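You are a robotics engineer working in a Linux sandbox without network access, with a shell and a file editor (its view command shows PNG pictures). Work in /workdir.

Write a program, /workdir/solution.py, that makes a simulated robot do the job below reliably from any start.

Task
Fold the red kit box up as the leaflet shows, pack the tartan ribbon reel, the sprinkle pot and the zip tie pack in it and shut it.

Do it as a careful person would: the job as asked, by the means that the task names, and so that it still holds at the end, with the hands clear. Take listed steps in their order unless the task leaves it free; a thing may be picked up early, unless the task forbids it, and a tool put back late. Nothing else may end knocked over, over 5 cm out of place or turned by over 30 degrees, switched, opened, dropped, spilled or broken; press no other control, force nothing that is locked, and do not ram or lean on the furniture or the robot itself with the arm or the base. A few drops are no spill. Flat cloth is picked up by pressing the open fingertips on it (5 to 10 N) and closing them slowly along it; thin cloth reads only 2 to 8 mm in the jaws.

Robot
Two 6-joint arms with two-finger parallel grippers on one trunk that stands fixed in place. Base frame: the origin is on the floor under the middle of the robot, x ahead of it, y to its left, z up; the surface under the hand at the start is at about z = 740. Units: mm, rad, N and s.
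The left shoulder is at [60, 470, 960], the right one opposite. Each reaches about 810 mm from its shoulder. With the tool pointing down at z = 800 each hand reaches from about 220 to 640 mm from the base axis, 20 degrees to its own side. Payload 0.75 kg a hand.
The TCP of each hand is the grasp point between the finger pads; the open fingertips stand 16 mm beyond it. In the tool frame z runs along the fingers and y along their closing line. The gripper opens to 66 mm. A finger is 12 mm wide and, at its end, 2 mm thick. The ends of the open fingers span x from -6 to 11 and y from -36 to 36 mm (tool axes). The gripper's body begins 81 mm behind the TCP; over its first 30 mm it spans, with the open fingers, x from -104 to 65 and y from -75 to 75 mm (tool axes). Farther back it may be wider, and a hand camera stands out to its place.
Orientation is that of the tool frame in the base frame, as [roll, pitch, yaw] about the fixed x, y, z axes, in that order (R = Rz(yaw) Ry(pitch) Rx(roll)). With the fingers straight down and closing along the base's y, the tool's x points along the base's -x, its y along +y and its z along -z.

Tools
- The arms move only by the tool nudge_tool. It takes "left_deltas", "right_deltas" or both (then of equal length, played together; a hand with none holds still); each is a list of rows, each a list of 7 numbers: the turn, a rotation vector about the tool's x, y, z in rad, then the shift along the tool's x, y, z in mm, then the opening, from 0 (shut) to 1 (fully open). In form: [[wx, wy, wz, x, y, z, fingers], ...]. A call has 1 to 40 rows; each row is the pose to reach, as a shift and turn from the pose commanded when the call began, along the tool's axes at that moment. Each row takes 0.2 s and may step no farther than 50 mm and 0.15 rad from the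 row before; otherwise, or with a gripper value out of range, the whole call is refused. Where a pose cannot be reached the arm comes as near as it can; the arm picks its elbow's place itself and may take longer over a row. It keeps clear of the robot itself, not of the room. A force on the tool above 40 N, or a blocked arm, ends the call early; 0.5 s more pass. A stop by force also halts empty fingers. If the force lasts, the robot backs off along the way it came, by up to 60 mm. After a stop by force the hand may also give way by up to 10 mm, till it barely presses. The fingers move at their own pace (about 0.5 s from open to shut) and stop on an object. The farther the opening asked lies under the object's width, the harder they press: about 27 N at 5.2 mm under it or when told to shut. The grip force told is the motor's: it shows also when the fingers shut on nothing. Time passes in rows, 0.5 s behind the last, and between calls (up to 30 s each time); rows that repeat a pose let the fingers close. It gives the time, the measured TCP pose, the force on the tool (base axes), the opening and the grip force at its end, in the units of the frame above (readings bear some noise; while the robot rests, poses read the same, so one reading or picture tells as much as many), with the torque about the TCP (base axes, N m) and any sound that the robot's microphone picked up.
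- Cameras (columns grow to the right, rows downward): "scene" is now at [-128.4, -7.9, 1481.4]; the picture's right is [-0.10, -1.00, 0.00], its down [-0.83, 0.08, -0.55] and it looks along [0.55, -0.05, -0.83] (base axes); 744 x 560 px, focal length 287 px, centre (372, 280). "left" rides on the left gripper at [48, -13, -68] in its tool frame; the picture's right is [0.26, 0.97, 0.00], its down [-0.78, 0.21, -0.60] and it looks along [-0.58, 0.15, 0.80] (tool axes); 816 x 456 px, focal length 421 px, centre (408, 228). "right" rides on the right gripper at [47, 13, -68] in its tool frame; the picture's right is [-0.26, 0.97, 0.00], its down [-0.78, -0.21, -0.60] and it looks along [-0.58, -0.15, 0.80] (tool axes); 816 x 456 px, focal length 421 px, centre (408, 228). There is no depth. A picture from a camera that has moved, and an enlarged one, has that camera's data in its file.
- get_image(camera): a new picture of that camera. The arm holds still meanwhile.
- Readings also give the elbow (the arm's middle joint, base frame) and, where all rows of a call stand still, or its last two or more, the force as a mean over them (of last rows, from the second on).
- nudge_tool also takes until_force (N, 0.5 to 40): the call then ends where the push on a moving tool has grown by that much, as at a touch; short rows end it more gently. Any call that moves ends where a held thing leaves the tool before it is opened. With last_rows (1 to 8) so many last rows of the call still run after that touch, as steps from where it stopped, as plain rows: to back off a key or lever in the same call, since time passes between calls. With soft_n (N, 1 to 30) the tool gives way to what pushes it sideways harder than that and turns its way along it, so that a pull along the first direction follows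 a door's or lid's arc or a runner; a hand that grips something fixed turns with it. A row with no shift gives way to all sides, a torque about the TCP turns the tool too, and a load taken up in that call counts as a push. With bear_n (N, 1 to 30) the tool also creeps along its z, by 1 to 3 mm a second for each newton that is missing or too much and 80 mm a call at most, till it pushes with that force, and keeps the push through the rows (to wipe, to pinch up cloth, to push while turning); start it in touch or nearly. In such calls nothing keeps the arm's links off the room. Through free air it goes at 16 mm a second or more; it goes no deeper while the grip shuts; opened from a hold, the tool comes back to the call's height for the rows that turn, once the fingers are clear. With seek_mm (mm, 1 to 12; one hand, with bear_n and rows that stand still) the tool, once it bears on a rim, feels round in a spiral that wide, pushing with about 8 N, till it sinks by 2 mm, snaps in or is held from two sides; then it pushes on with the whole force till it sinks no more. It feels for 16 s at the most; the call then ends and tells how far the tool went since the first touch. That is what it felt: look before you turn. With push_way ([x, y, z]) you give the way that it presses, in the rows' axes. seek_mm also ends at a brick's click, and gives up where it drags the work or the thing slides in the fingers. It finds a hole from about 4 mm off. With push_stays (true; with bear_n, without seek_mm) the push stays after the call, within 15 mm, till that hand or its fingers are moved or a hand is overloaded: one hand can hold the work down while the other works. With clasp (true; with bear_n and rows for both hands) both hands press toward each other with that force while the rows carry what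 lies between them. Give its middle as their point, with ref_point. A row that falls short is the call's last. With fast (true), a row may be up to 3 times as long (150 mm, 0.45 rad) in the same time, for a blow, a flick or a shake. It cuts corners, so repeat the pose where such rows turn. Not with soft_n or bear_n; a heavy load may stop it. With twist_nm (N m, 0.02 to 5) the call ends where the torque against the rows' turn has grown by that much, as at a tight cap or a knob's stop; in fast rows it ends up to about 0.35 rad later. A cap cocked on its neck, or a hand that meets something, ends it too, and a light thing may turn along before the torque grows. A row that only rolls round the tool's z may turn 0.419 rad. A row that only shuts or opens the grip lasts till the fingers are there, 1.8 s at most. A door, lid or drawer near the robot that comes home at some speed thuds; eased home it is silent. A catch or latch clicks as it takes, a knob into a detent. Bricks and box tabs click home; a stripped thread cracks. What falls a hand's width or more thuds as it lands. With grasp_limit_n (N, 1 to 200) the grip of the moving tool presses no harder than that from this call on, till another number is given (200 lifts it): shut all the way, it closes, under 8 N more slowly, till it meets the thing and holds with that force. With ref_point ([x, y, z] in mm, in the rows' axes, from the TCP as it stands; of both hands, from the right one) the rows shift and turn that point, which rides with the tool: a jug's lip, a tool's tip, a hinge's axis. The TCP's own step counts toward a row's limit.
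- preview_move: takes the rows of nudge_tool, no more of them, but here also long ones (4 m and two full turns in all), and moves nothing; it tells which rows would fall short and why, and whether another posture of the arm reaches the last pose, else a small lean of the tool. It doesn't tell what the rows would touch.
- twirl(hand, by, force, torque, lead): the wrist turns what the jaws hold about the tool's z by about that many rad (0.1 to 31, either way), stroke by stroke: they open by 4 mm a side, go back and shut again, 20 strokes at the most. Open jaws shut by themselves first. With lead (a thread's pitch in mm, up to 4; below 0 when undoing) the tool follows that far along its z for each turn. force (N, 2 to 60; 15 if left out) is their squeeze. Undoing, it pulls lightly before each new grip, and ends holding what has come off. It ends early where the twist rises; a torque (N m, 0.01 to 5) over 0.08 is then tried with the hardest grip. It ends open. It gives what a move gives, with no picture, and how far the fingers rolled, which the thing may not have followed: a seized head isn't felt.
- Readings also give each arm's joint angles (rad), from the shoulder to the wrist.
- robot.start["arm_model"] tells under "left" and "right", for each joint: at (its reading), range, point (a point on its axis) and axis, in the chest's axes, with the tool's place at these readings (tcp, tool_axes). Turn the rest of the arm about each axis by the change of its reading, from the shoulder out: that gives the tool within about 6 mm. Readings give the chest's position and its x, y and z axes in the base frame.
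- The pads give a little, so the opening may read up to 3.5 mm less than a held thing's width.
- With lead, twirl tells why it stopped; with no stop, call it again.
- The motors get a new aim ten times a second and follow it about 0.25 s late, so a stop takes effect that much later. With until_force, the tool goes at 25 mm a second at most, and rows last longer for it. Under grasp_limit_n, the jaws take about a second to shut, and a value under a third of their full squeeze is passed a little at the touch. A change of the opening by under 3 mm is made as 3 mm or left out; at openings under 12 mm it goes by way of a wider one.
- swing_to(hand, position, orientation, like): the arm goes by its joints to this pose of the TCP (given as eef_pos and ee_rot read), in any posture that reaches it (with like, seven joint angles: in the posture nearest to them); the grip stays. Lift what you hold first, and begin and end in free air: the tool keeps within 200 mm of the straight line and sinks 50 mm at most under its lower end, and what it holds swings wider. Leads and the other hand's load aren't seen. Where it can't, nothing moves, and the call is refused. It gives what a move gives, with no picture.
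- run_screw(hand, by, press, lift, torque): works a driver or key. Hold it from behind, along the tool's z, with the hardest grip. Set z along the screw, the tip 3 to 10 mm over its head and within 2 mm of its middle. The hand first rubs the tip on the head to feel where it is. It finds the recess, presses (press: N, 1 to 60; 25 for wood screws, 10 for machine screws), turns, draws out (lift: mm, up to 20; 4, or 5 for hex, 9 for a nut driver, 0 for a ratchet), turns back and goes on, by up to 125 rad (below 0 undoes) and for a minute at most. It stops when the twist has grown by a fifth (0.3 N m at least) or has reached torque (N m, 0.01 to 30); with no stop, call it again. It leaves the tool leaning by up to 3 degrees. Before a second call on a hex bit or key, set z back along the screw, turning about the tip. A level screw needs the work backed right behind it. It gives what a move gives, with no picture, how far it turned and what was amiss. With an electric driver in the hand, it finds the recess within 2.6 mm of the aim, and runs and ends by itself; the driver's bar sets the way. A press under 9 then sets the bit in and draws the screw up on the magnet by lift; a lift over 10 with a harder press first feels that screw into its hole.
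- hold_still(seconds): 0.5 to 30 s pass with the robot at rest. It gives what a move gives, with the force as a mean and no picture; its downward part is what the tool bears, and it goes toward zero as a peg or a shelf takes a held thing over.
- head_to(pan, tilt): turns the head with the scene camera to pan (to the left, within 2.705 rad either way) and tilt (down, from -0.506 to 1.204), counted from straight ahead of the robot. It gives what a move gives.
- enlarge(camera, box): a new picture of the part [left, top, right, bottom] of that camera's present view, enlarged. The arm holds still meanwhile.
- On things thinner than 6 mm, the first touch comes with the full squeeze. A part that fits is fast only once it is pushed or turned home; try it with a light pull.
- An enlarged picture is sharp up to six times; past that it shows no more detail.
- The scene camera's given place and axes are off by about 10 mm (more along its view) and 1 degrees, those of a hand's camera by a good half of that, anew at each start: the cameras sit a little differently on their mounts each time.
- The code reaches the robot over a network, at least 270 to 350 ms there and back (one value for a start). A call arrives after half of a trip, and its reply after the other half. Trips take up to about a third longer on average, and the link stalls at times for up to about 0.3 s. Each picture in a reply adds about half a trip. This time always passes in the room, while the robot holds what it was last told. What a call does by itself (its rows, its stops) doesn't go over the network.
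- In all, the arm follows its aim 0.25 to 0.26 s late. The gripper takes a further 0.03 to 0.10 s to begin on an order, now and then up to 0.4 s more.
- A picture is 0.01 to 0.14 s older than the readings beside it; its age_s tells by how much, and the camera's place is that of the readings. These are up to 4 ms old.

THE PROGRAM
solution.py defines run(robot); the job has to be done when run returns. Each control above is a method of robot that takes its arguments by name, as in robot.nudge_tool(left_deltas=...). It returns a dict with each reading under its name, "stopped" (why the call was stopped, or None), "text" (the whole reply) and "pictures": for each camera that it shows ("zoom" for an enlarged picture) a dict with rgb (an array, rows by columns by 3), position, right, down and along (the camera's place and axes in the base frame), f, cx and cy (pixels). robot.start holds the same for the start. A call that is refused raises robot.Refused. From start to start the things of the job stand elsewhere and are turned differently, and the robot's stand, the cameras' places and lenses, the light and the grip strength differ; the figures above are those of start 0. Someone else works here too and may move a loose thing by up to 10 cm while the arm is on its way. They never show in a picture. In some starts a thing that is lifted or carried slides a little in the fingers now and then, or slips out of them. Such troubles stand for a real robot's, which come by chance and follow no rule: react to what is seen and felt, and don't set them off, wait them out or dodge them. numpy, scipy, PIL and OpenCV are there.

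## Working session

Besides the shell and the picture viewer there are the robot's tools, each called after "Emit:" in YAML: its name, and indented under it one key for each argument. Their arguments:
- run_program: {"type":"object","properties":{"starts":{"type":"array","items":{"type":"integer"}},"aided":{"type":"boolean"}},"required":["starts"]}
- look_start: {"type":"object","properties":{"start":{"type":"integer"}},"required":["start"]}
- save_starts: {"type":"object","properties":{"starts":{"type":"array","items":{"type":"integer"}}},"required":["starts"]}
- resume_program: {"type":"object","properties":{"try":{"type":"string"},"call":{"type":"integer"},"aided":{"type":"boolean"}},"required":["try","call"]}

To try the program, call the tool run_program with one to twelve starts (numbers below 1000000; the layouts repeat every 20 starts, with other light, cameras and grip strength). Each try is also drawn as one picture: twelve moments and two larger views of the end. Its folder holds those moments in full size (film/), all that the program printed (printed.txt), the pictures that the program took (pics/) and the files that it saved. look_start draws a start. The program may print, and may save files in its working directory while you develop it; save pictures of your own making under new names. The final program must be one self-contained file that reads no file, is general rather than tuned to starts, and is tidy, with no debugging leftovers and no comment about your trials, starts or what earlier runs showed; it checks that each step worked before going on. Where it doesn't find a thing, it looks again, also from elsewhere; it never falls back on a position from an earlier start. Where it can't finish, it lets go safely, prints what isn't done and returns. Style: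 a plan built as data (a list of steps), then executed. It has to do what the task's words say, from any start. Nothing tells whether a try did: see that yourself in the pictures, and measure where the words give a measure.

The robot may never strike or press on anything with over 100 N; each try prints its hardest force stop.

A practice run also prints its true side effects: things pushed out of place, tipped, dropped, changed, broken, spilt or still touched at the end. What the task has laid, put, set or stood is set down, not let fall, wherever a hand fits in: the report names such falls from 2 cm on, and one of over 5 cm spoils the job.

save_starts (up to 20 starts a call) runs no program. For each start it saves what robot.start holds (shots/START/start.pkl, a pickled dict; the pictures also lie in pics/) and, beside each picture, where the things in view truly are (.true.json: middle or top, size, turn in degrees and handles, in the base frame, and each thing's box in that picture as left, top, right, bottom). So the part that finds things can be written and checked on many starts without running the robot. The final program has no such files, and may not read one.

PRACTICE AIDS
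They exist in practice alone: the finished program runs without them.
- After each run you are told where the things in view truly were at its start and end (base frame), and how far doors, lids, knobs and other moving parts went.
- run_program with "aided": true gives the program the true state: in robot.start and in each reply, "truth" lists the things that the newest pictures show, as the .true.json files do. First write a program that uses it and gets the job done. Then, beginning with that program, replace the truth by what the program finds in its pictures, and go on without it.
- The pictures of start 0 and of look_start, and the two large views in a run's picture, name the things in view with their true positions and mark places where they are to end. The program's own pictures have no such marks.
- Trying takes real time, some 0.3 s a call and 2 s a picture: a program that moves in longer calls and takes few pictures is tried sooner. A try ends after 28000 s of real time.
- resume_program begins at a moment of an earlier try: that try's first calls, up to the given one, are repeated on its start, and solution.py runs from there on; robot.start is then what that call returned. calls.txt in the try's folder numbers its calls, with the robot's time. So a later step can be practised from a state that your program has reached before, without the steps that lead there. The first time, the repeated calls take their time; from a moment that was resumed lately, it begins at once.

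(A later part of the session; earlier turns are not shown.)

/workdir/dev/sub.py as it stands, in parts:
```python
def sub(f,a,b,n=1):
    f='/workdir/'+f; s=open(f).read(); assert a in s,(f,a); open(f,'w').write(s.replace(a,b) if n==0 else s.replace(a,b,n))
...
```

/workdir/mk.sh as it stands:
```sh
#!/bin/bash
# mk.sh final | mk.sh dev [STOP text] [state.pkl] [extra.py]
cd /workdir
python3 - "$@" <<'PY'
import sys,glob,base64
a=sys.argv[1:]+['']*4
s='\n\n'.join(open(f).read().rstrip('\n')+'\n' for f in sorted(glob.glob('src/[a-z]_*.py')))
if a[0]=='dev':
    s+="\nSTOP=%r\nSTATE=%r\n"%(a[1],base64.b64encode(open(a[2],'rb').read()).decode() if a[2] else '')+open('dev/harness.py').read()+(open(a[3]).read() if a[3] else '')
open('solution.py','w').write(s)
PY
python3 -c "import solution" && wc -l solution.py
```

```bash
cd /workdir && cat src/j_lid.py src/k_items.py src/z_run.py dev/harness.py
```

```text
# ---------------------------------------------------------------------------- the lid

LID = BACK + WINGS
FRONT_SPOTS = list(product((0, 30), (-40, -60), [19]))
LID_HOME = (380, -90)


def hinged(name, *angles):
    return place(name, dict(zip(BACK, angles)))


def flap_edge(job, x=0):
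    return apply(place('flap', job.angles), (x, 389, 0))


def lift_keys(x, lean, flip):
    """Lifts the flat lid by the flap's edge, so that it stays a little off the table."""
    make, hinge = scooper(Y, lean, flip), np.array([x, 152.7, CARD / 2])
    return crack_keys(make, hinge, Y, 236.3, 12) + [
        make(hinge + 236 * arc(Y, 23), -2 * arc(Y, 30), 9), make(hinge + 260 * arc(Y, 18), step=9)]


def lift_lid(job):
    work = [Choice((lean / 4) ** 2 + (x / 60) ** 2, 'right', lift_keys(x, lean, flip), x)
            for x, lean, flip in product((0, -30, 30), (0, 4, -4), (1, -1))]
    planner = with_holder(job, work, LID, ['left'], FRONT_SPOTS,
                          lambda x, spot: ((x - spot[0]) / 20) ** 2)
    work, hold = arrange(job, LID_HOME, planner, ease=0.5)
    hold_down(job, hold)
    reach(job, 'right', work.keys)
    stroke(job, 'right', work.keys[1:], braced=True)


def raise_keys(edge, lean, flip):
    """Gets under the flap's edge and pushes lid and back wall up, and past upright."""
    make = scooper(Y, lean, flip, 35)
    pointing = make(NOTHING).T[:3, 2]

    def at(angle, depth=45, step=11):
        F = hinged('flap', min(angle, 90), max(angle - 90, 0))
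        way = pointing if angle < 55 else -F[:3, 1]
        return make(apply(F, (edge[0], 389, 0)) + depth * way, step=step)

    low = np.array([edge[0], edge[1], max(edge[2] - 25, -1)])
    first = np.degrees(np.arcsin(min(1, (edge[2] + 40) / 287)))
    keys = [make(low + (0, 22, 50)), make(low + 22 * Y, -2 * UP, rest=1),
            make(low - 18 * Y, -2 * UP)] + [at(angle) for angle in np.linspace(first, 120, 11)]
    keys += [keys[-1]._replace(rest=15)] + [at(a, step=16) for a in np.linspace(120, 45, 7)[1:]]
    return keys + [at(45, -25, 16)]


def raise_back(job):
    work = [Choice((lean / 15) ** 2 + (x / 60) ** 2, 'right',
                   raise_keys(flap_edge(job, x), lean, flip), None)
            for x, lean, flip in product((0, -30, 30), (0, 12, -12), (1, -1))]
    work_on_lid(job, work, ease=1.5)


def work_on_lid(job, work, ease=5):
    """Makes the best of the right hand's strokes while the left holds the box down."""
    work, hold = arrange(job, LID_HOME, with_holder(job, work, LID, ['left'], FRONT_SPOTS), ease=ease)
    hold_down(job, hold)
    reach(job, 'right', work.keys)
    stroke(job, 'right', work.keys[1:])


def pinch_keys(at, now, top, dwell):
    """Pinches a panel, bends it to top and lets go where it comes to rest.

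    at(angle) gives the tool's pose for each angle of the panel's crease.
    """
    start, end = Key(at(now), 44, step=7), Key(at(0.63 * top - 7), 24, rest=2)
    keys = [drawn_back(start, 50), start, start._replace(gap=0, rest=3)]
    keys += [Key(at(a), 0, step=9) for a in np.linspace(now, top, 11)[1:]]
    keys += [keys[-1]._replace(rest=dwell)]
    keys += [Key(at(a), 0, step=8) for a in np.linspace(top, 0.63 * top - 7, 5)[1:]]
    return keys + [end, drawn_back(end, 50)]


def fold_wing(job, side):
    name, s = f'{side} wing', SIGN[side]

    def at(flip, tilt, angle):
        way = (-s * tan(np.interp(angle, (40, 140), (10, tilt))), -1, 0)
        grip = key(frame(way, flip * UP), (s * 121, 308, CARD / 2), tip(), 0)
        return place(name, {**job.angles, name: angle}) @ grip.T

    work_on_lid(job, [
        Choice(abs(tilt - 30) / 5, 'right',
               pinch_keys(partial(at, flip, tilt), job.angles[name], overbend(job, name), 70), None)
        for flip, tilt in product((1, -1), (30, 24, 36))])


def fold_flap(job):
    top = overbend(job, 'flap')

    def at(x, flip, low, angle):
        share = np.interp(angle, (20, top), (1, low))
        grip = key(frame(-Y, flip * UP), (x, 366, CARD / 2), tip(), 0)
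        return hinged('flap', *(share * job.angles[name] for name in BACK[:2]), angle) @ grip.T

    work_on_lid(job, [
        Choice(3 * (1 - low) + abs(x) / 40, 'right',
               pinch_keys(partial(at, x, flip, low), job.angles['flap'], top, 0), None)
        for x, flip, low in product((0, -30, 30), (1, -1), (1, 0.8, 0.6, 0.4))])


def camera_up(lean, toward):
    R = leaning(lean, toward, 1)
    return R if R[2, 0] > 0 else leaning(lean, toward, -1)


def lower_keys(job, R):
    """Pushes the lid from behind until it is ajar, and then down; the last three do that."""
    def at(wall, lid, along, force=0, step=9, off=0):
        F = hinged('lid', wall, lid)
        return key(R, apply(F, (0, 152.7 + along, -3 - off)), tip(), 0, force * F[:3, 2], step)

    now = np.array([job.angles[name] for name in BACK[:2]])
    keys = [at(*now, 172, off=30), at(*now, 172, off=10)]
    keys += [at(*angles, 172) for angles in np.linspace(now, np.maximum(now, (68, 32)), 5)[1:]]
    keys += [at(76, max(32, now[1]), 120, 1), at(86, max(32, now[1]), 65, 2)]
    keys += [at(90, max(lid, now[1]), 60, 3, step) for lid, step in ((36, 5), (45, 3), (55, 3),
                                                                     (63, 3), (72, 3))]
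    return keys + [at(90, lid, 60, force, 2) for lid, force in ((72, 8), (78, 9), (86, 12))]


def flap_keys(job, R):
    """Comes down in front of the flap, pushes it in over the inner wall and comes off it."""
    def at(angle, offset, push=NOTHING, step=9):
        return key(R, apply(hinged('flap', 90, 72, angle), (0, 389, 0)) + offset, tip(), 40, push, step)

    now = job.angles['flap']
    before = [at(now, (0, -22, -8)), at(now, (0, -6, -12))]
    before.insert(0, lifted(before[0], 78 - before[0].T[2, 3], 9))
    push = [at(angle, -12 * UP, 7 * Y, 4) for angle in np.linspace(now + 5, 85, 3)]
    push.append(key(R, (0, -88, 58), tip(), 40, 6 * Y, 4))
    return before, push, [key(R, (0, *point), tip(), 40) for point in ((-104, 62), (-110, 85))]


def shut_lid(job):
    """The right hand brings the lid down while the left guides the flap in behind the front."""
    pushers = [Choice(abs(lean - 48) / 10 + abs(toward - 90) / 30, 'right',
                      lower_keys(job, camera_up(lean, toward)), None)
               for lean, toward in product((40, 48, 55), (90, 70, 50))]
    guides = [Choice(abs(lean - 40) / 10 + abs(toward + 90) / 20, 'left',
                     press_keys(camera_up(lean, toward), (0, -98.5), 40, 15, 54.5), toward)
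              for lean, toward in product((32, 40, 48), (-90, -80, -100))]
    pusher, guide = arrange(job, LID_HOME, lambda B: best_pair(
        Room(job, B, LID).rank(pushers), Room(job, B, FRONT).rank(guides)), ease=5)
    hold_down(job, guide)
    reach(job, 'right', pusher.keys)
    stroke(job, 'right', pusher.keys[1:-3])
    job.angles.update({'back wall': 90, 'lid': 72})
    job.look({'lid': (50, 84)})
    if job.angles['lid'] < 62:
        raise Stuck('the lid catches on something')
    R = camera_up(30, guide.tag)
    before, push, out = flap_keys(job, R)
    k = present(job, 'left')
    stroke(job, 'left', [lifted(k, 0), lifted(k, 6), *before])
    strokes(job, {'left': push, 'right': pusher.keys[-3:-2]})
    stroke(job, 'right', pusher.keys[-2:])
    press = press_keys(R, (0, -78), 40, 20, 54.5)
    stroke(job, 'left', [*out, lifted(press[0], 10), *press[1:]])
    job.angles.update(zip(BACK, (90, 92, 86)))
    let_go(job, 'right', 'left')
    park(job, *SIGN)
    job.wait(3)
# ---------------------------------------------------------------------------- packing
# job.items has the loose items in the base frame, job.packed those in the box in its frame.

SLOTS = {'tartan ribbon reel': (-24, 24), 'sprinkle pot': (-32, -40), 'zip tie pack': (44, 0)}
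INSIDE = Block(np.eye(4), (-86, -76, -10), (86, 97, 50))
SQUEEZE, CARRY_HEIGHT = 9, 72


def is_round(name):
    return ITEMS[name].block.high[0] == ITEMS[name].block.high[1]


def footprint(name, T):
    return apply(T, circle(ITEMS[name].block.high[0], 0)[0] if is_round(name)
                 else ITEMS[name].marks[0].rim)


def overhang(name, T):
    """How far an item at T in the box frame stands out of the room that the shut lid leaves."""
    return block_distance(footprint(name, T), INSIDE.low, INSIDE.high).max()


def note_item(job, name, block):
    job.items.pop(name, None)
    job.packed.pop(name, None)
    within = block._replace(pose=inv(job.box) @ block.pose)
    if roll_is_down(job) and overhang(name, within.pose) < 2:
        job.packed[name] = within
    else:
        job.items[name] = block


def spot_items(job, names, near, view=None, span=150):
    """Looks for items around a place, by default with the scene camera; gives those found."""
    corners = np.array(list(product(*np.add.outer(near, (-span, span)), [TABLE])))
    view, found = view or job.zoom(corners, 8), []
    for name in names:
        spans = [*np.add.outer(near, np.arange(-span, span, 3.5)),
                 [0] if is_round(name) else np.arange(0, 180, 8)]
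        block, merit = spot_shape(view, ITEMS[name], spans, (3, 2, 1.5))
        if merit > 0.55:
            note_item(job, name, block)
            found.append(name)
    return found


def find_item(job, name):
    """Finds an item where it last was, or else anywhere on the table, also from a hand."""
    park(job, *SIGN)
    measure(job, {})
    places = [job.items[name].pose[:2, 3]] if name in job.items else []
    places += [job.box[:2, 3], *product((330, 580), (330, 80, -170, -420))]
    if any(spot_items(job, [name], near) for near in places):
        return
    for x, y in places:
        hand = 'left' if y > -100 else 'right'
        R = leaning(25, bearing(np.eye(4), hand, (x, y)), 1)
        try:
            go(job, hand, pose(R, (x, y, TABLE) - 170 * R[:, 2]), FULL_GAP)
        except Stuck:
            continue
        found = spot_items(job, [name], (x, y), job.hand_view(hand))
        park(job, hand)
        if found:
            return
    raise Stuck(f'the {name} is not to be seen')


def grasp_key(name, T, lean, flip, play):
    """The open hand around an item at T, leaning back along the item's x."""
    _, half, height = ITEMS[name].block.high
    k = key(leaning(lean, 0, flip), (height / 2 + 4) * UP, tip() - 9 * UP,
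            min(2 * half + play, FULL_GAP), step=5)
    return k._replace(T=T @ k.T)


def detour(name, slot):
    return norm(slot[:2, 3] - SLOTS[name]) / 12 + abs(heading(slot) + 90) / 20


def free_slots(job, name):
    """Places in the box where the item has room, the ones nearest its own slot first."""
    slots = [pose(turn(UP, yaw), (*np.add(SLOTS[name], shift), CARD))
             for shift in product(range(-96, 97, 8), repeat=2)
             for yaw in ([-90] if is_round(name) else [-90, -70, -45, 0, -135])]
    return sorted((T for T in slots if overhang(name, T) < 0 and all(
        block_distance(apply(inv(block.pose), footprint(name, T)), block.low, block.high).min() > 5
        for block in job.packed.values())), key=partial(detour, name))


def pack_planner(job, name):
    """A planner for picking an item up and setting it down in the box, level all the way."""
    slots = free_slots(job, name)
    slots = slots[:5] + slots[5 + job.attempt::max(1, len(slots) // (8 + 8 * job.attempt))]

    def turned(B, T, swings):
        if not is_round(name):
            return [T, T @ pose(turn(UP, 180), NOTHING)]
        return [pose(turn(UP, bearing(B, 'left', T[:2, 3]) + s), T[:3, 3]) for s in swings]

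    def planner(B):
        room, best = Room(job, B, (name, 'tray'), 3), (np.inf, None, None)
        for lean, flip in product((0, 14, 26, 36), (1, -1)):
            picks = room.rank([
                Choice((lean / 25) ** 2, 'left', [drawn_back(k, 55), k], None)
                for T in turned(B, inv(B) @ job.items[name].pose, (0, -30, 30, -60, 60))
                for k in [grasp_key(name, T, lean, flip, 22)]], 3)
            drops = room.rank([
                Choice(detour(name, slot), 'left', [lifted(k, CARRY_HEIGHT), k], slot)
                for slot in slots * bool(picks) for T in turned(B, slot, (0, -25, 25))
                for k in [grasp_key(name, T, lean, flip, 10)]], 3)
            for pick, drop in product(picks, drops):
                way = line(lifted(pick.keys[1], CARRY_HEIGHT).T, drop.keys[0].T, 30, 0.2)
                keys = [pick.keys[1]._replace(T=T) for T in way]
                carry = room.rate(Choice(pick.cost + drop.cost, 'left', keys, None))
                if carry and carry.cost < best[0]:
                    best = (carry.cost, pick, drop)
        return best
    return planner


def aim_at_item(job, name, k):
    """Corrects a grasp key by what the hand's camera sees from above the item."""
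    job.wait(0.6)
    old = job.items[name].pose
    spans = [*np.add.outer(old[:2, 3], np.arange(-18, 19, 2.0)),
             heading(old) + (np.zeros(1) if is_round(name) else np.arange(-12, 13, 3.0))]
    block, merit = spot_shape(job.hand_view('left'), ITEMS[name], spans, (2.5, 1.5, 1))
    if merit < 0.4 or norm(block.pose[:2, 3] - old[:2, 3]) > 15:
        raise Moved(f'the {name} has moved')
    job.items[name] = block
    return k._replace(T=inv(job.box) @ block.pose @ inv(old) @ job.box @ k.T)


def check_grip(job, name):
    if abs(job.reading('left', 'opening') + 2 - 2 * ITEMS[name].block.high[1]) > 6:
        raise Stuck('it is not in the fingers')


def pack(job, name):
    if name not in job.items:
        return
    pick, drop = arrange(job, (335, -70), pack_planner(job, name), ease=8 if job.packed else 1.5)
    park(job, 'right')
    reach(job, 'left', [pick.keys[0]._replace(gap=FULL_GAP)])
    grasp = aim_at_item(job, name, pick.keys[1])
    stroke(job, 'left', [drawn_back(grasp, 32, 8), grasp])
    if shortfall(job, 'left')[2] < -7:
        raise Stuck('a finger has come down on it')
    settle(job, 'left')
    grasp, above, down = (k._replace(gap=0) for k in (grasp, *drop.keys))
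    stroke(job, 'left', [grasp._replace(rest=8)], grasp_limit_n=SQUEEZE)
    check_grip(job, name)
    stroke(job, 'left', [lifted(grasp, CARRY_HEIGHT, 8), above], carrying=True)
    check_grip(job, name)
    job.items[name] = job.items[name]._replace(pose=job.box @ drop.tag)
    job.look()
    stroke(job, 'left', [lifted(down, 10, 8), down._replace(push=-3 * UP, step=3, rest=2)],
           carrying=True)
    stroke(job, 'left', [drop.keys[1]._replace(rest=3), drop.keys[0]], grasp_limit_n=200)
# ---------------------------------------------------------------------------- the plan
# A step says what it is to do, how, how to look at what came of it, and when it is done.

Step = namedtuple('Step', 'text act look done')
TRIES = 5


def creases(guesses):
    return partial(measure, guesses=guesses)


def folding(name, act, low, high, least, others={}):
    return Step(f'fold the {name}', act, creases({name: (low, high), **others}),
                lambda job: job.angles[name] >= least)


def packing(name):
    return Step(f'pack the {name}', partial(pack, name=name), partial(find_item, name=name),
                lambda job: name in job.packed)


def make_plan(job):
    """The steps in the leaflet's order; first comes the side for which the blank lies better."""
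    sides = ('right', 'left') if job.box[0, 3] > 385 else ('left', 'right')
    front = creases({'front wall': (0, 96), 'wall top': (0, 96), 'inner wall': (0, 112)})
    return [
        *(folding(f'{side} side', partial(fold_side, side=side), 0, 112, 88,
                  dict.fromkeys(family(f'{side} side')[1:], (-70, 10))) for side in sides),
        *(folding(f'{side} {end} ear', partial(fold_ear, side=side, end=end), -60, 110, 78,
                  {f'{side} side': (70, 104)}) for side in sides[::-1] for end in ('back', 'front')),
        Step('raise the front wall', raise_front,
             creases({'front wall': (0, 45), 'wall top': (0, 24)}), front_is_up),
        Step('roll the inner wall down', tuck_front, front, roll_is_down),
        Step('click the tabs home', click_front, front,
             lambda job: job.clicks > 1 and roll_is_down(job)),
        Step('lift the lid off the table', lift_lid, creases({'lid': (0, 12), 'back wall': (0, 12)}),
             lambda job: flap_edge(job)[2] > 8),
        Step('raise the back wall', raise_back, creases({'back wall': (0, 50), 'lid': (0, 40)}),
             lambda job: job.angles['back wall'] + job.angles['lid'] > 35),
        *(folding(f'{side} wing', partial(fold_wing, side=side), 0, 110, 87.5,
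                  {'lid': (5, 35), 'flap': (-25, 10)}) for side in ('right', 'left')),
        folding('flap', fold_flap, -25, 85, 40, {'lid': (5, 35)}),
        *map(packing, ITEMS),
        Step('shut the lid', shut_lid, creases({'lid': (20, 98), 'back wall': (25, 95)}),
             lambda job: job.angles['lid'] > 85 and job.angles['back wall'] > 84)]


PREPARATION = [Step('find the blank', calibrate, lambda job: None, lambda job: job.calibrated)]


def attempt(job, step):
    """Makes one try at a step and looks at what came of it; says whether that could be seen."""
    try:
        try:
            step.act(job)
        except Moved:
            let_go(job, *SIGN)
        except Stuck as trouble:
            print(f'Trying to {step.text}: {trouble}.')
            back_off(job)
        step.look(job)
        return True
    except Stuck as trouble:
        print(f'After trying to {step.text}: {trouble}.')
        return False


def execute(job, steps):
    """Carries the steps out in their order; gives those that are left undone."""
    for k, step in enumerate(steps):
        seen, job.attempt = True, 0
        while not (seen and step.done(job)):
            if job.attempt == TRIES:
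                return steps[k:]
            seen = attempt(job, step)
            job.attempt += 1
    return []


def run(robot):
    job = Job(robot)
    undone = execute(job, PREPARATION) or execute(job, make_plan(job))
    if undone:
        try:
            back_off(job)
        except Stuck as trouble:
            print(f'Parking the hands: {trouble}.')
        print('Not done: ' + '; '.join(step.text for step in undone)
              + ('.' if job.calibrated else '; and so all of the job.'))

# ---- dev harness
import pickle as _pk, base64 as _b64, time as _time, traceback as _tb
np.set_printoptions(suppress=True,linewidth=200,precision=1)
_L=open('log.txt','w'); _D=open('detail.txt','w'); _SH=[]; _N=[0]; _TR={'A':dict(FLAT),'B':None,'raw':None}
def LOG(*a): print(*a,file=_L,flush=True); print(*a,file=_D,flush=True)
def _tname(n): return n[12:].replace('lid flap','flap').replace('lid wing','wing')
def _ab(n): return ''.join(w[0] for w in n.split())
def _short(t): return '(%.0f,%.0f)'%tuple(t[:2,3]) if isinstance(t,np.ndarray) and t.ndim==2 else '('+','.join(_short(v) for v in t)+')' if isinstance(t,(tuple,list,np.ndarray)) else str(t) if isinstance(t,str) or t is None else '%g'%round(float(t),1)
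def _xyh(B): return '%.0f %.0f %.1f'%(B[0,3],B[1,3],heading(B)%360)
def _truth(truth,B):
    A=_TR['A']; T={_tname(t['name']):t for t in truth if t['name'].startswith('red kit box')}
    for n,t in T.items():
        if 'now' in t: A[n]=t['now']
    ns=[n for n in T if n in FLAT and 'wing' not in n and 'ear' not in n]
    P=np.array([apply(place(n,A),PANELS[n].hinge) for n in ns]+[[0,0,1.5]]*('' in T)); Q=np.array([T[n]['pivot'] for n in ns]+([T['']['centre']] if '' in T else []))
    if len(P)>1 and B is not None: _TR['B']=on_table(*least_squares(lambda x:(apply(on_table(*x),P)-Q)[:,:2].ravel(),[*B[:2,3],heading(B)]).x)
    _TR['raw']=truth
_call=Job.call
def _c(self,name,**kw):
    try: r=_call(self,name,**kw)
    except Stuck as e: LOG('   REFUSED',e); _N[0]+=1; raise
    _N[0]+=1
    if r.get('truth'): _truth(r['truth'],self.box)
    if 'pictures' in r and r['pictures']:
        p=list(r['pictures'].values())[0]
        _SH.append(dict(n=_N[0],cam=kw.get('camera'),zoom=name=='enlarge',png=cv2.imencode('.png',p['rgb'])[1].tobytes(),pic={k:v for k,v in p.items() if k!='rgb'},truth=r.get('truth'),box=self.box,angles=dict(self.angles),mount=self.scene_mount,
            reply={k:v for k,v in self.reply.items() if k not in('pictures','text','truth')},arms={h:dict(a.__dict__) for h,a in self.arms.items()}))
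    elif 't' in r:
        extra=[l for l in r['text'].split('\n') if not l.startswith(('t:','left_','right_','chest','head','stops so')) and 'joints allow' not in l]
        if extra: LOG('   #',_N[0],extra)
        if self.box is not None:
            Bi=inv(self.box); I=lambda v:' '.join('%.0f'%x for x in v); o='%d %s t%.0f'%(_N[0],name[:4],r['t'])
            for h,a in self.arms.items():
                if h+'_deltas' in kw or a.push.any() or kw.get('hand')==h:
                    o+=' | %s%s at %s short %s push %s F %s gap %.0f grip %.1f'%(h[0],len(kw.get(h+'_deltas',[])),I(apply(Bi@self.where(h),tip())),I(shortfall(self,h)),I(Bi[:3,:3]@a.push),I(Bi[:3,:3]@r[h+'_wrist_force']),r[h+'_opening'],r[h+'_grasp_force'])
            _print(o,file=_D,flush=True)
    return r
Job.call=_c
_look=Job.look
def _lk(self,guesses={},*a,**k):
    t=_time.process_time()
    try: seen=_look(self,guesses,*a,**k)
    except Stuck as e: LOG('  look',_N[0],'FAILED',e); _SH[-1]['guesses']=guesses; raise
    _SH[-1]['guesses']=guesses; B=_TR['B']; A=_TR['A']
    s=' '.join('%s%s%.0f'%(_ab(n),'=' if n in seen else '?',self.angles[n])+('/%.0f'%A[n] if B is not None else '') for n in HINGES if n in guesses or B is not None and abs(A[n]-self.angles[n])>5)
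    LOG('  look',_N[0],_xyh(self.box),'' if B is None else 'err %.1f %.1f %.1f'%(*(self.box-B)[:2,3],(heading(self.box)-heading(B)+180)%360-180),s)
    return seen
Job.look=_lk
_arr=arrange
def arrange(job,*a,**k):
    t=_time.process_time(); r=_arr(job,*a,**k)
    LOG('  plan',_N[0],*['%s %.1f %s'%(c.hand[0],c.cost,_short(c.tag)) for c in r],'cpu %.1f'%(_time.process_time()-t)); return r
_slide=slide
def slide(job,goal,ch): LOG('  slide',_N[0],_xyh(job.box),'->',_xyh(goal),[c.hand[0]+_short(c.tag) for c in ch]); return _slide(job,goal,ch)
def _plain(v):
    if isinstance(v,Block): return ('Block',*v)
    if isinstance(v,dict): return {k:_plain(x) for k,x in v.items()}
    return v
def _fancy(v):
    if isinstance(v,tuple) and len(v)==4 and isinstance(v[0],str): return Block(*v[1:])
    if isinstance(v,dict): return {k:_fancy(x) for k,x in v.items()}
    return v
def _mark(job,text):
    st={k:_plain(v) for k,v in job.__dict__.items() if k not in('robot','reply','scene','arms')}
    st.update(arms={h:dict(a.__dict__) for h,a in job.arms.items()},scene={k:v for k,v in job.scene.__dict__.items() if k in('f','centre','camera','size')},N=_N[0],text=text,TA=dict(_TR['A']),order=_ORDER[0],reply={k:v for k,v in job.reply.items() if k not in('pictures','truth')})
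    _pk.dump(st,open('state_%d.pkl'%_N[0],'wb'))
_ORDER=[None]
def _restore(robot):
    st=_pk.loads(_b64.b64decode(STATE)); job=Job.__new__(Job); _N[0]=st.pop('N'); text=st.pop('text'); _TR['A']=st.pop('TA'); _ORDER[0]=st.pop('order'); arms=st.pop('arms'); sc=st.pop('scene')
    job.__dict__.update({k:_fancy(v) for k,v in st.items()}); job.robot=robot; job.arms={}
    if 't' in robot.start: job.reply=robot.start
    for h,d in arms.items(): job.arms[h]=Arm.__new__(Arm); job.arms[h].__dict__.update(d)
    job.scene=View.__new__(View); job.scene.__dict__.update(sc); return job,text
_att=attempt
class _Enough(Exception): pass
def attempt(job,step):
    if STOP and STOP in step.text: _mark(job,step.text); LOG('STOP',_N[0]); raise _Enough()
    LOG(step.text.upper(),'try',job.attempt,'call',_N[0],'t %.0f'%job.reply['t']); _mark(job,step.text)
    return _att(job,step)
_print=print
def print(*a,**k):
    if 'file' not in k: LOG('  !!',_N[0],*a)
    _print(*a,**k)
def run(robot):
    job=None
    try:
        if STATE: job,text=_restore(robot)
        else: job,text=Job(robot),None
        undone=execute(job,PREPARATION)
        if not undone:
            if _ORDER[0] is None: _ORDER[0]=job.box
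            B,job.box=job.box,_ORDER[0]; steps=make_plan(job); job.box=B; names=[s.text for s in steps]
            if 'EXTRA' in globals(): EXTRA(job)
            undone=execute(job,steps[names.index(text) if text in names else 0:])
        if undone: print('NOT DONE',undone[0].text); back_off(job)
    except _Enough: pass
    except Exception: print(_tb.format_exc()[-900:])
    finally:
        LOG('END',_N[0],'t %.0f cpu %.0f'%(job.reply['t'],_time.process_time())); _pk.dump(_SH,open('shots.pkl','wb'))
_spot=spot_shape
def spot_shape(view,shape,*a):
    b,m=_spot(view,shape,*a); n=[k for k,v in ITEMS.items() if v is shape]
    t=[t for t in _TR['raw'] or [] if n and t['name']==n[0]]
    LOG('  spot',_N[0],n[0][:6] if n else 'thing',_xyh(b.pose),'merit %.2f'%m,'err %.1f %.1f yaw %.0f tilt %s'%(*(b.pose[:2,3]-t[0]['centre'][:2]),(heading(b.pose)-t[0]['yaw']+90)%180-90 if not is_round(n[0]) else 0,t[0].get('tilt')) if t else '')
    return b,m
_fa=fit_arms
_LASTFIT=[0]
def fit_arms(*a): _LASTFIT[0]=_fa(*a); return _LASTFIT[0]
_cal=calibrate
def _calib(job):
    _cal(job); LOG('  calib %.2f'%_LASTFIT[0],*[(h[0],np.degrees(a.offsets).round(1).tolist(),a.tool[:3,3].round(1).tolist()) for h,a in job.arms.items()],list(job.things))
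PREPARATION[0]=PREPARATION[0]._replace(act=_calib)
```

```bash
cd /workdir && cat /tmp/t.py; cat dev/dry2.py; cat dev/dryall.sh; cat dev/sub.py
```

```text
import sys; sys.argv=['x']
exec(open('/workdir/dev/dry2.py').read().split("if __name__")[0])
A={**dict.fromkeys(HINGES,88),**dict(zip(ROLL,(90,82,98))),**dict(zip(BACK,(31,20,54))),'right side':91,'left side':91}
for lay,Bs in ((19,[(335,-130),(320,-118)]),(8,[(320,-130)]),(12,[(335,-106)])):
  job,robot,b=setup(lay); job.angles=dict(A); items=dict(job.items)
  for xy in Bs:
        job.box=on_table(*xy,180); job.items=dict(items); job.packed={}; o=' | clear %.0f'%Room(job,job.box).box_gap(A)
        for n in ITEMS:
            if 'zip' in n:
                room=Room(job,job.box,(n,'tray'),3)
                for lean,flip in product((0,14,26,36),(1,-1)):
                    def st(k):
                        q=ik('left',job.box@k.T); return ('%.0f'%strain(q) if q is not None else 'far')+'/%.0f'%room.hand_gap('left',job.box@k.T,k.gap)
                    T=inv(job.box)@job.items[n].pose
                    print('   ',lean,flip,'pick',[st(grasp_key(n,t,lean,flip,22)) for t in (T,T@pose(turn(UP,180),NOTHING))],'drop',[st(k) for s in free_slots(job,n)[:1] for g in [grasp_key(n,s,lean,flip,10)] for k in (g,lifted(g,72))]) if xy==(335,-130) else 0
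            c,p,d=pack_planner(job,n)(job.box)
            if d is None: o+=' X'; continue
            z=d.keys[1].T[:3,2]; o+=' %.1f(%.0f,%.0f l%.0f b%.0f)'%(c,*d.tag[:2,3],np.degrees(np.arccos(-z[2])),np.degrees(np.arctan2(-z[1],-z[0])))
            note_item(job,n,job.items[n]._replace(pose=job.box@d.tag))
        print(lay,o)
import sys
exec(open('/workdir/dev/ld.py').read()); exec(open('src/z_run.py').read())
class Fake:
    class Refused(Exception): pass
    def __init__(s,start): s.start=start; s.cmd={h:read_pose(start,h) for h in SIGN}; s.t=0; s.calls=0; s.rows=0
    def reply(s):
        r={'t':s.t,'text':'','stopped':None}; s.calls+=1
        for h,T in s.cmd.items():
            q=ik(h,T); r.update({h+'_eef_pos':T[:3,3],h+'_ee_rot':Rotation.from_matrix(T[:3,:3]).as_euler('xyz'),h+'_joint angles':np.insert(q,2,0),h+'_grasp_force':2,h+'_opening':GAP[0]})
        return r
    def nudge_tool(s,**k):
        for h in SIGN:
            if h+'_deltas' in k:
                R=np.array(k[h+'_deltas']); s.cmd[h]=s.cmd[h]@twist(R[-1,:6]); n=len(R)
        s.t+=n*.2+1; return s.reply()
    def hold_still(s,seconds): s.t+=seconds; return s.reply()
    def swing_to(s,hand,position,orientation,like): s.cmd[hand]=pose(Rotation.from_euler('xyz',orientation).as_matrix(),position); return s.reply()
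GAP=[20]
CUR=[None]
EXP={'side':91,'ear':85,'wing':90}
def look(self,guesses={}):
    t=CUR[0]; A=self.angles; self.robot.looks=getattr(self.robot,'looks',0)+1
    if guesses:
        n=list(guesses)[0]
        if 'raise the front' in t: A.update(zip(ROLL,(30,9,1)))
        elif 'roll the' in t or 'click' in t: self.clicks+=2*('click' in t)
        elif 'lift the lid' in t: A['lid']=5
        elif 'raise the back' in t: A.update(zip(BACK,(31,20,0)))
        elif n=='flap': A[n]=54
        elif 'shut' in t: pass
        else: A[n]=EXP[n.split()[-1]]
    return set(NAMES)
Job.look=look
import traceback
def back_off(job):
    if os.environ.get('WHY'): traceback.print_exc()
    raise KeyError
_pr=print
def print(*a,**k):
    _pr(*a,**k)
    if os.environ.get('WHY') and str(a[0]).startswith('After'): traceback.print_exc()
def settle(*a,**k): pass
def shortfall(*a): return np.zeros(3)
xyh=lambda B:'%.0f,%.0f,%.0f'%(B[0,3],B[1,3],heading(B)%360)
OUT=[]
_arr=arrange
def arrange(job,*a,**k):
    t=time.process_time(); r=_arr(job,*a,**k); OUT.append('%s%.0f'%(r[0].hand[0],sum(c.cost for c in r))+('[%.0fs]'%(time.process_time()-t) if time.process_time()-t>5 else '')); return r
_sl=slide
def slide(job,goal,ch): OUT.append('->'+xyh(goal)+('' if len(ch)>1 else ch[0].hand[0].upper())); _sl(job,goal,ch)
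_att=attempt
def attempt(job,step):
    CUR[0]=step.text; OUT.append(' '+ab(step.text.replace('fold the ','').replace('the ',''))+':')
    if job.attempt>0: raise KeyError
    return _att(job,step)
def spot_items(job,names,near,view=None,span=0):
    for n in names:
        t=job.truth[n]
        note_item(job,n,job.items[n] if n in job.items else ITEMS[n].block._replace(pose=on_table(*t['centre'][:2],0 if is_round(n) else t['yaw'])@SUPPORTED))
    return list(names)
def aim_at_item(job,name,k): return k
def check_grip(job,name): pass
def truth_items(job,start_no):
    T=json.load(open(glob.glob(f'shots/{start_no}/**/*scene*.true.json',recursive=True)[0])); T=T if isinstance(T,list) else T.get('things',T)
    return {t['name']:t for t in T}
def setup(s):
    st=pickle.load(open(f'shots/{s}/start.pkl','rb')); robot=Fake(st); job=Job(robot); d=truth_items(job,s); b=d['red kit box']
    job.box=on_table(*b['centre'][:2],b['yaw']); job.calibrated=True; job.overview=lambda:job.scene; v=job.scene
    f=v.refine(inv(job.box)@v.camera,FLAT,LOOSE,0,(14,8,4,3,2)); job.scene.camera=job.box@f.camera; job.truth=d; CUR.append(d); survey(job)
    for h in SIGN: job.swing(h,PARKED[h])
    return job,robot,b
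if __name__=='__main__':
  for s in map(int,sys.argv[1:]):
    job,robot,b=setup(s)
    OUT.clear(); t=time.process_time()
    try: u=execute(job,make_plan(job))
    except KeyError: u='FAIL'
    print(s,xyh(on_table(*b['centre'][:2],b['yaw'])),''.join(OUT),'| t %.0f calls %d looks %d cpu %.0f'%(robot.t,robot.calls,robot.looks,time.process_time()-t),u or '',flush=True)
cd /workdir; python3 dev/dry2.py 0 1 2 3 4 5 6 7 8 9 > /tmp/d0.txt 2>&1 & python3 dev/dry2.py 10 11 12 13 14 15 16 17 18 19 > /tmp/d1.txt 2>&1; wait; cat /tmp/d0.txt /tmp/d1.txt
def sub(f,a,b,n=1):
    f='/workdir/'+f; s=open(f).read(); assert a in s,(f,a); open(f,'w').write(s.replace(a,b) if n==0 else s.replace(a,b,n))
def cut(f,a,b,new):
    f='/workdir/'+f; s=open(f).read(); i=s.index(a); j=s.index(b,i) if b else len(s); open(f,'w').write(s[:i]+new+s[j:])
```

```bash
cd /workdir && python3 - <<'E'
exec(open('dev/sub.py').read())
sub('src/k_items.py',"SLOTS = {'tartan ribbon reel': (-24, 24), 'sprinkle pot': (-32, -40), 'zip tie pack': (44, 0)}","SLOTS = {'tartan ribbon reel': (-32, 24), 'sprinkle pot': (-36, -40), 'zip tie pack': (41, 0)}")
E
python3 /tmp/t.py 2>&1 | tail -14
```

```text
    0 1 pick ['far/44', 'far/44'] drop ['far/8', 'far/40']
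    0 -1 pick ['far/44', 'far/44'] drop ['far/8', 'far/40']
    14 1 pick ['far/39', 'inf/39'] drop ['inf/5', 'inf/39']
    14 -1 pick ['far/41', 'inf/41'] drop ['inf/6', 'inf/39']
    26 1 pick ['far/34', '1/34'] drop ['1/4', '0/39']
    26 -1 pick ['far/37', '1/37'] drop ['1/5', '1/39']
    36 1 pick ['far/29', '1/29'] drop ['0/-0', '0/39']
    36 -1 pick ['far/32', '1/32'] drop ['0/-0', '0/39']
19  | clear 18 5.9(-32,16 l36 b-64) 4.1(-28,-48 l26 b-86) 7.2(41,0 l26 b-90)
19  | clear 6 3.7(-32,24 l36 b-64) 2.4(-28,-40 l26 b-87) 6.2(41,0 l26 b-90)
8  | clear 15 5.1(-32,16 l36 b-65) 3.6(-28,-48 l26 b-87) 6.2(41,0 l26 b-90)
12  | clear 14 3.4(-32,24 l36 b-63) 2.4(-28,-40 l26 b-86) 6.2(41,0 l26 b-90)
```

```bash
cd /workdir && ./mk.sh dev
```

```text
2215 solution.py
```

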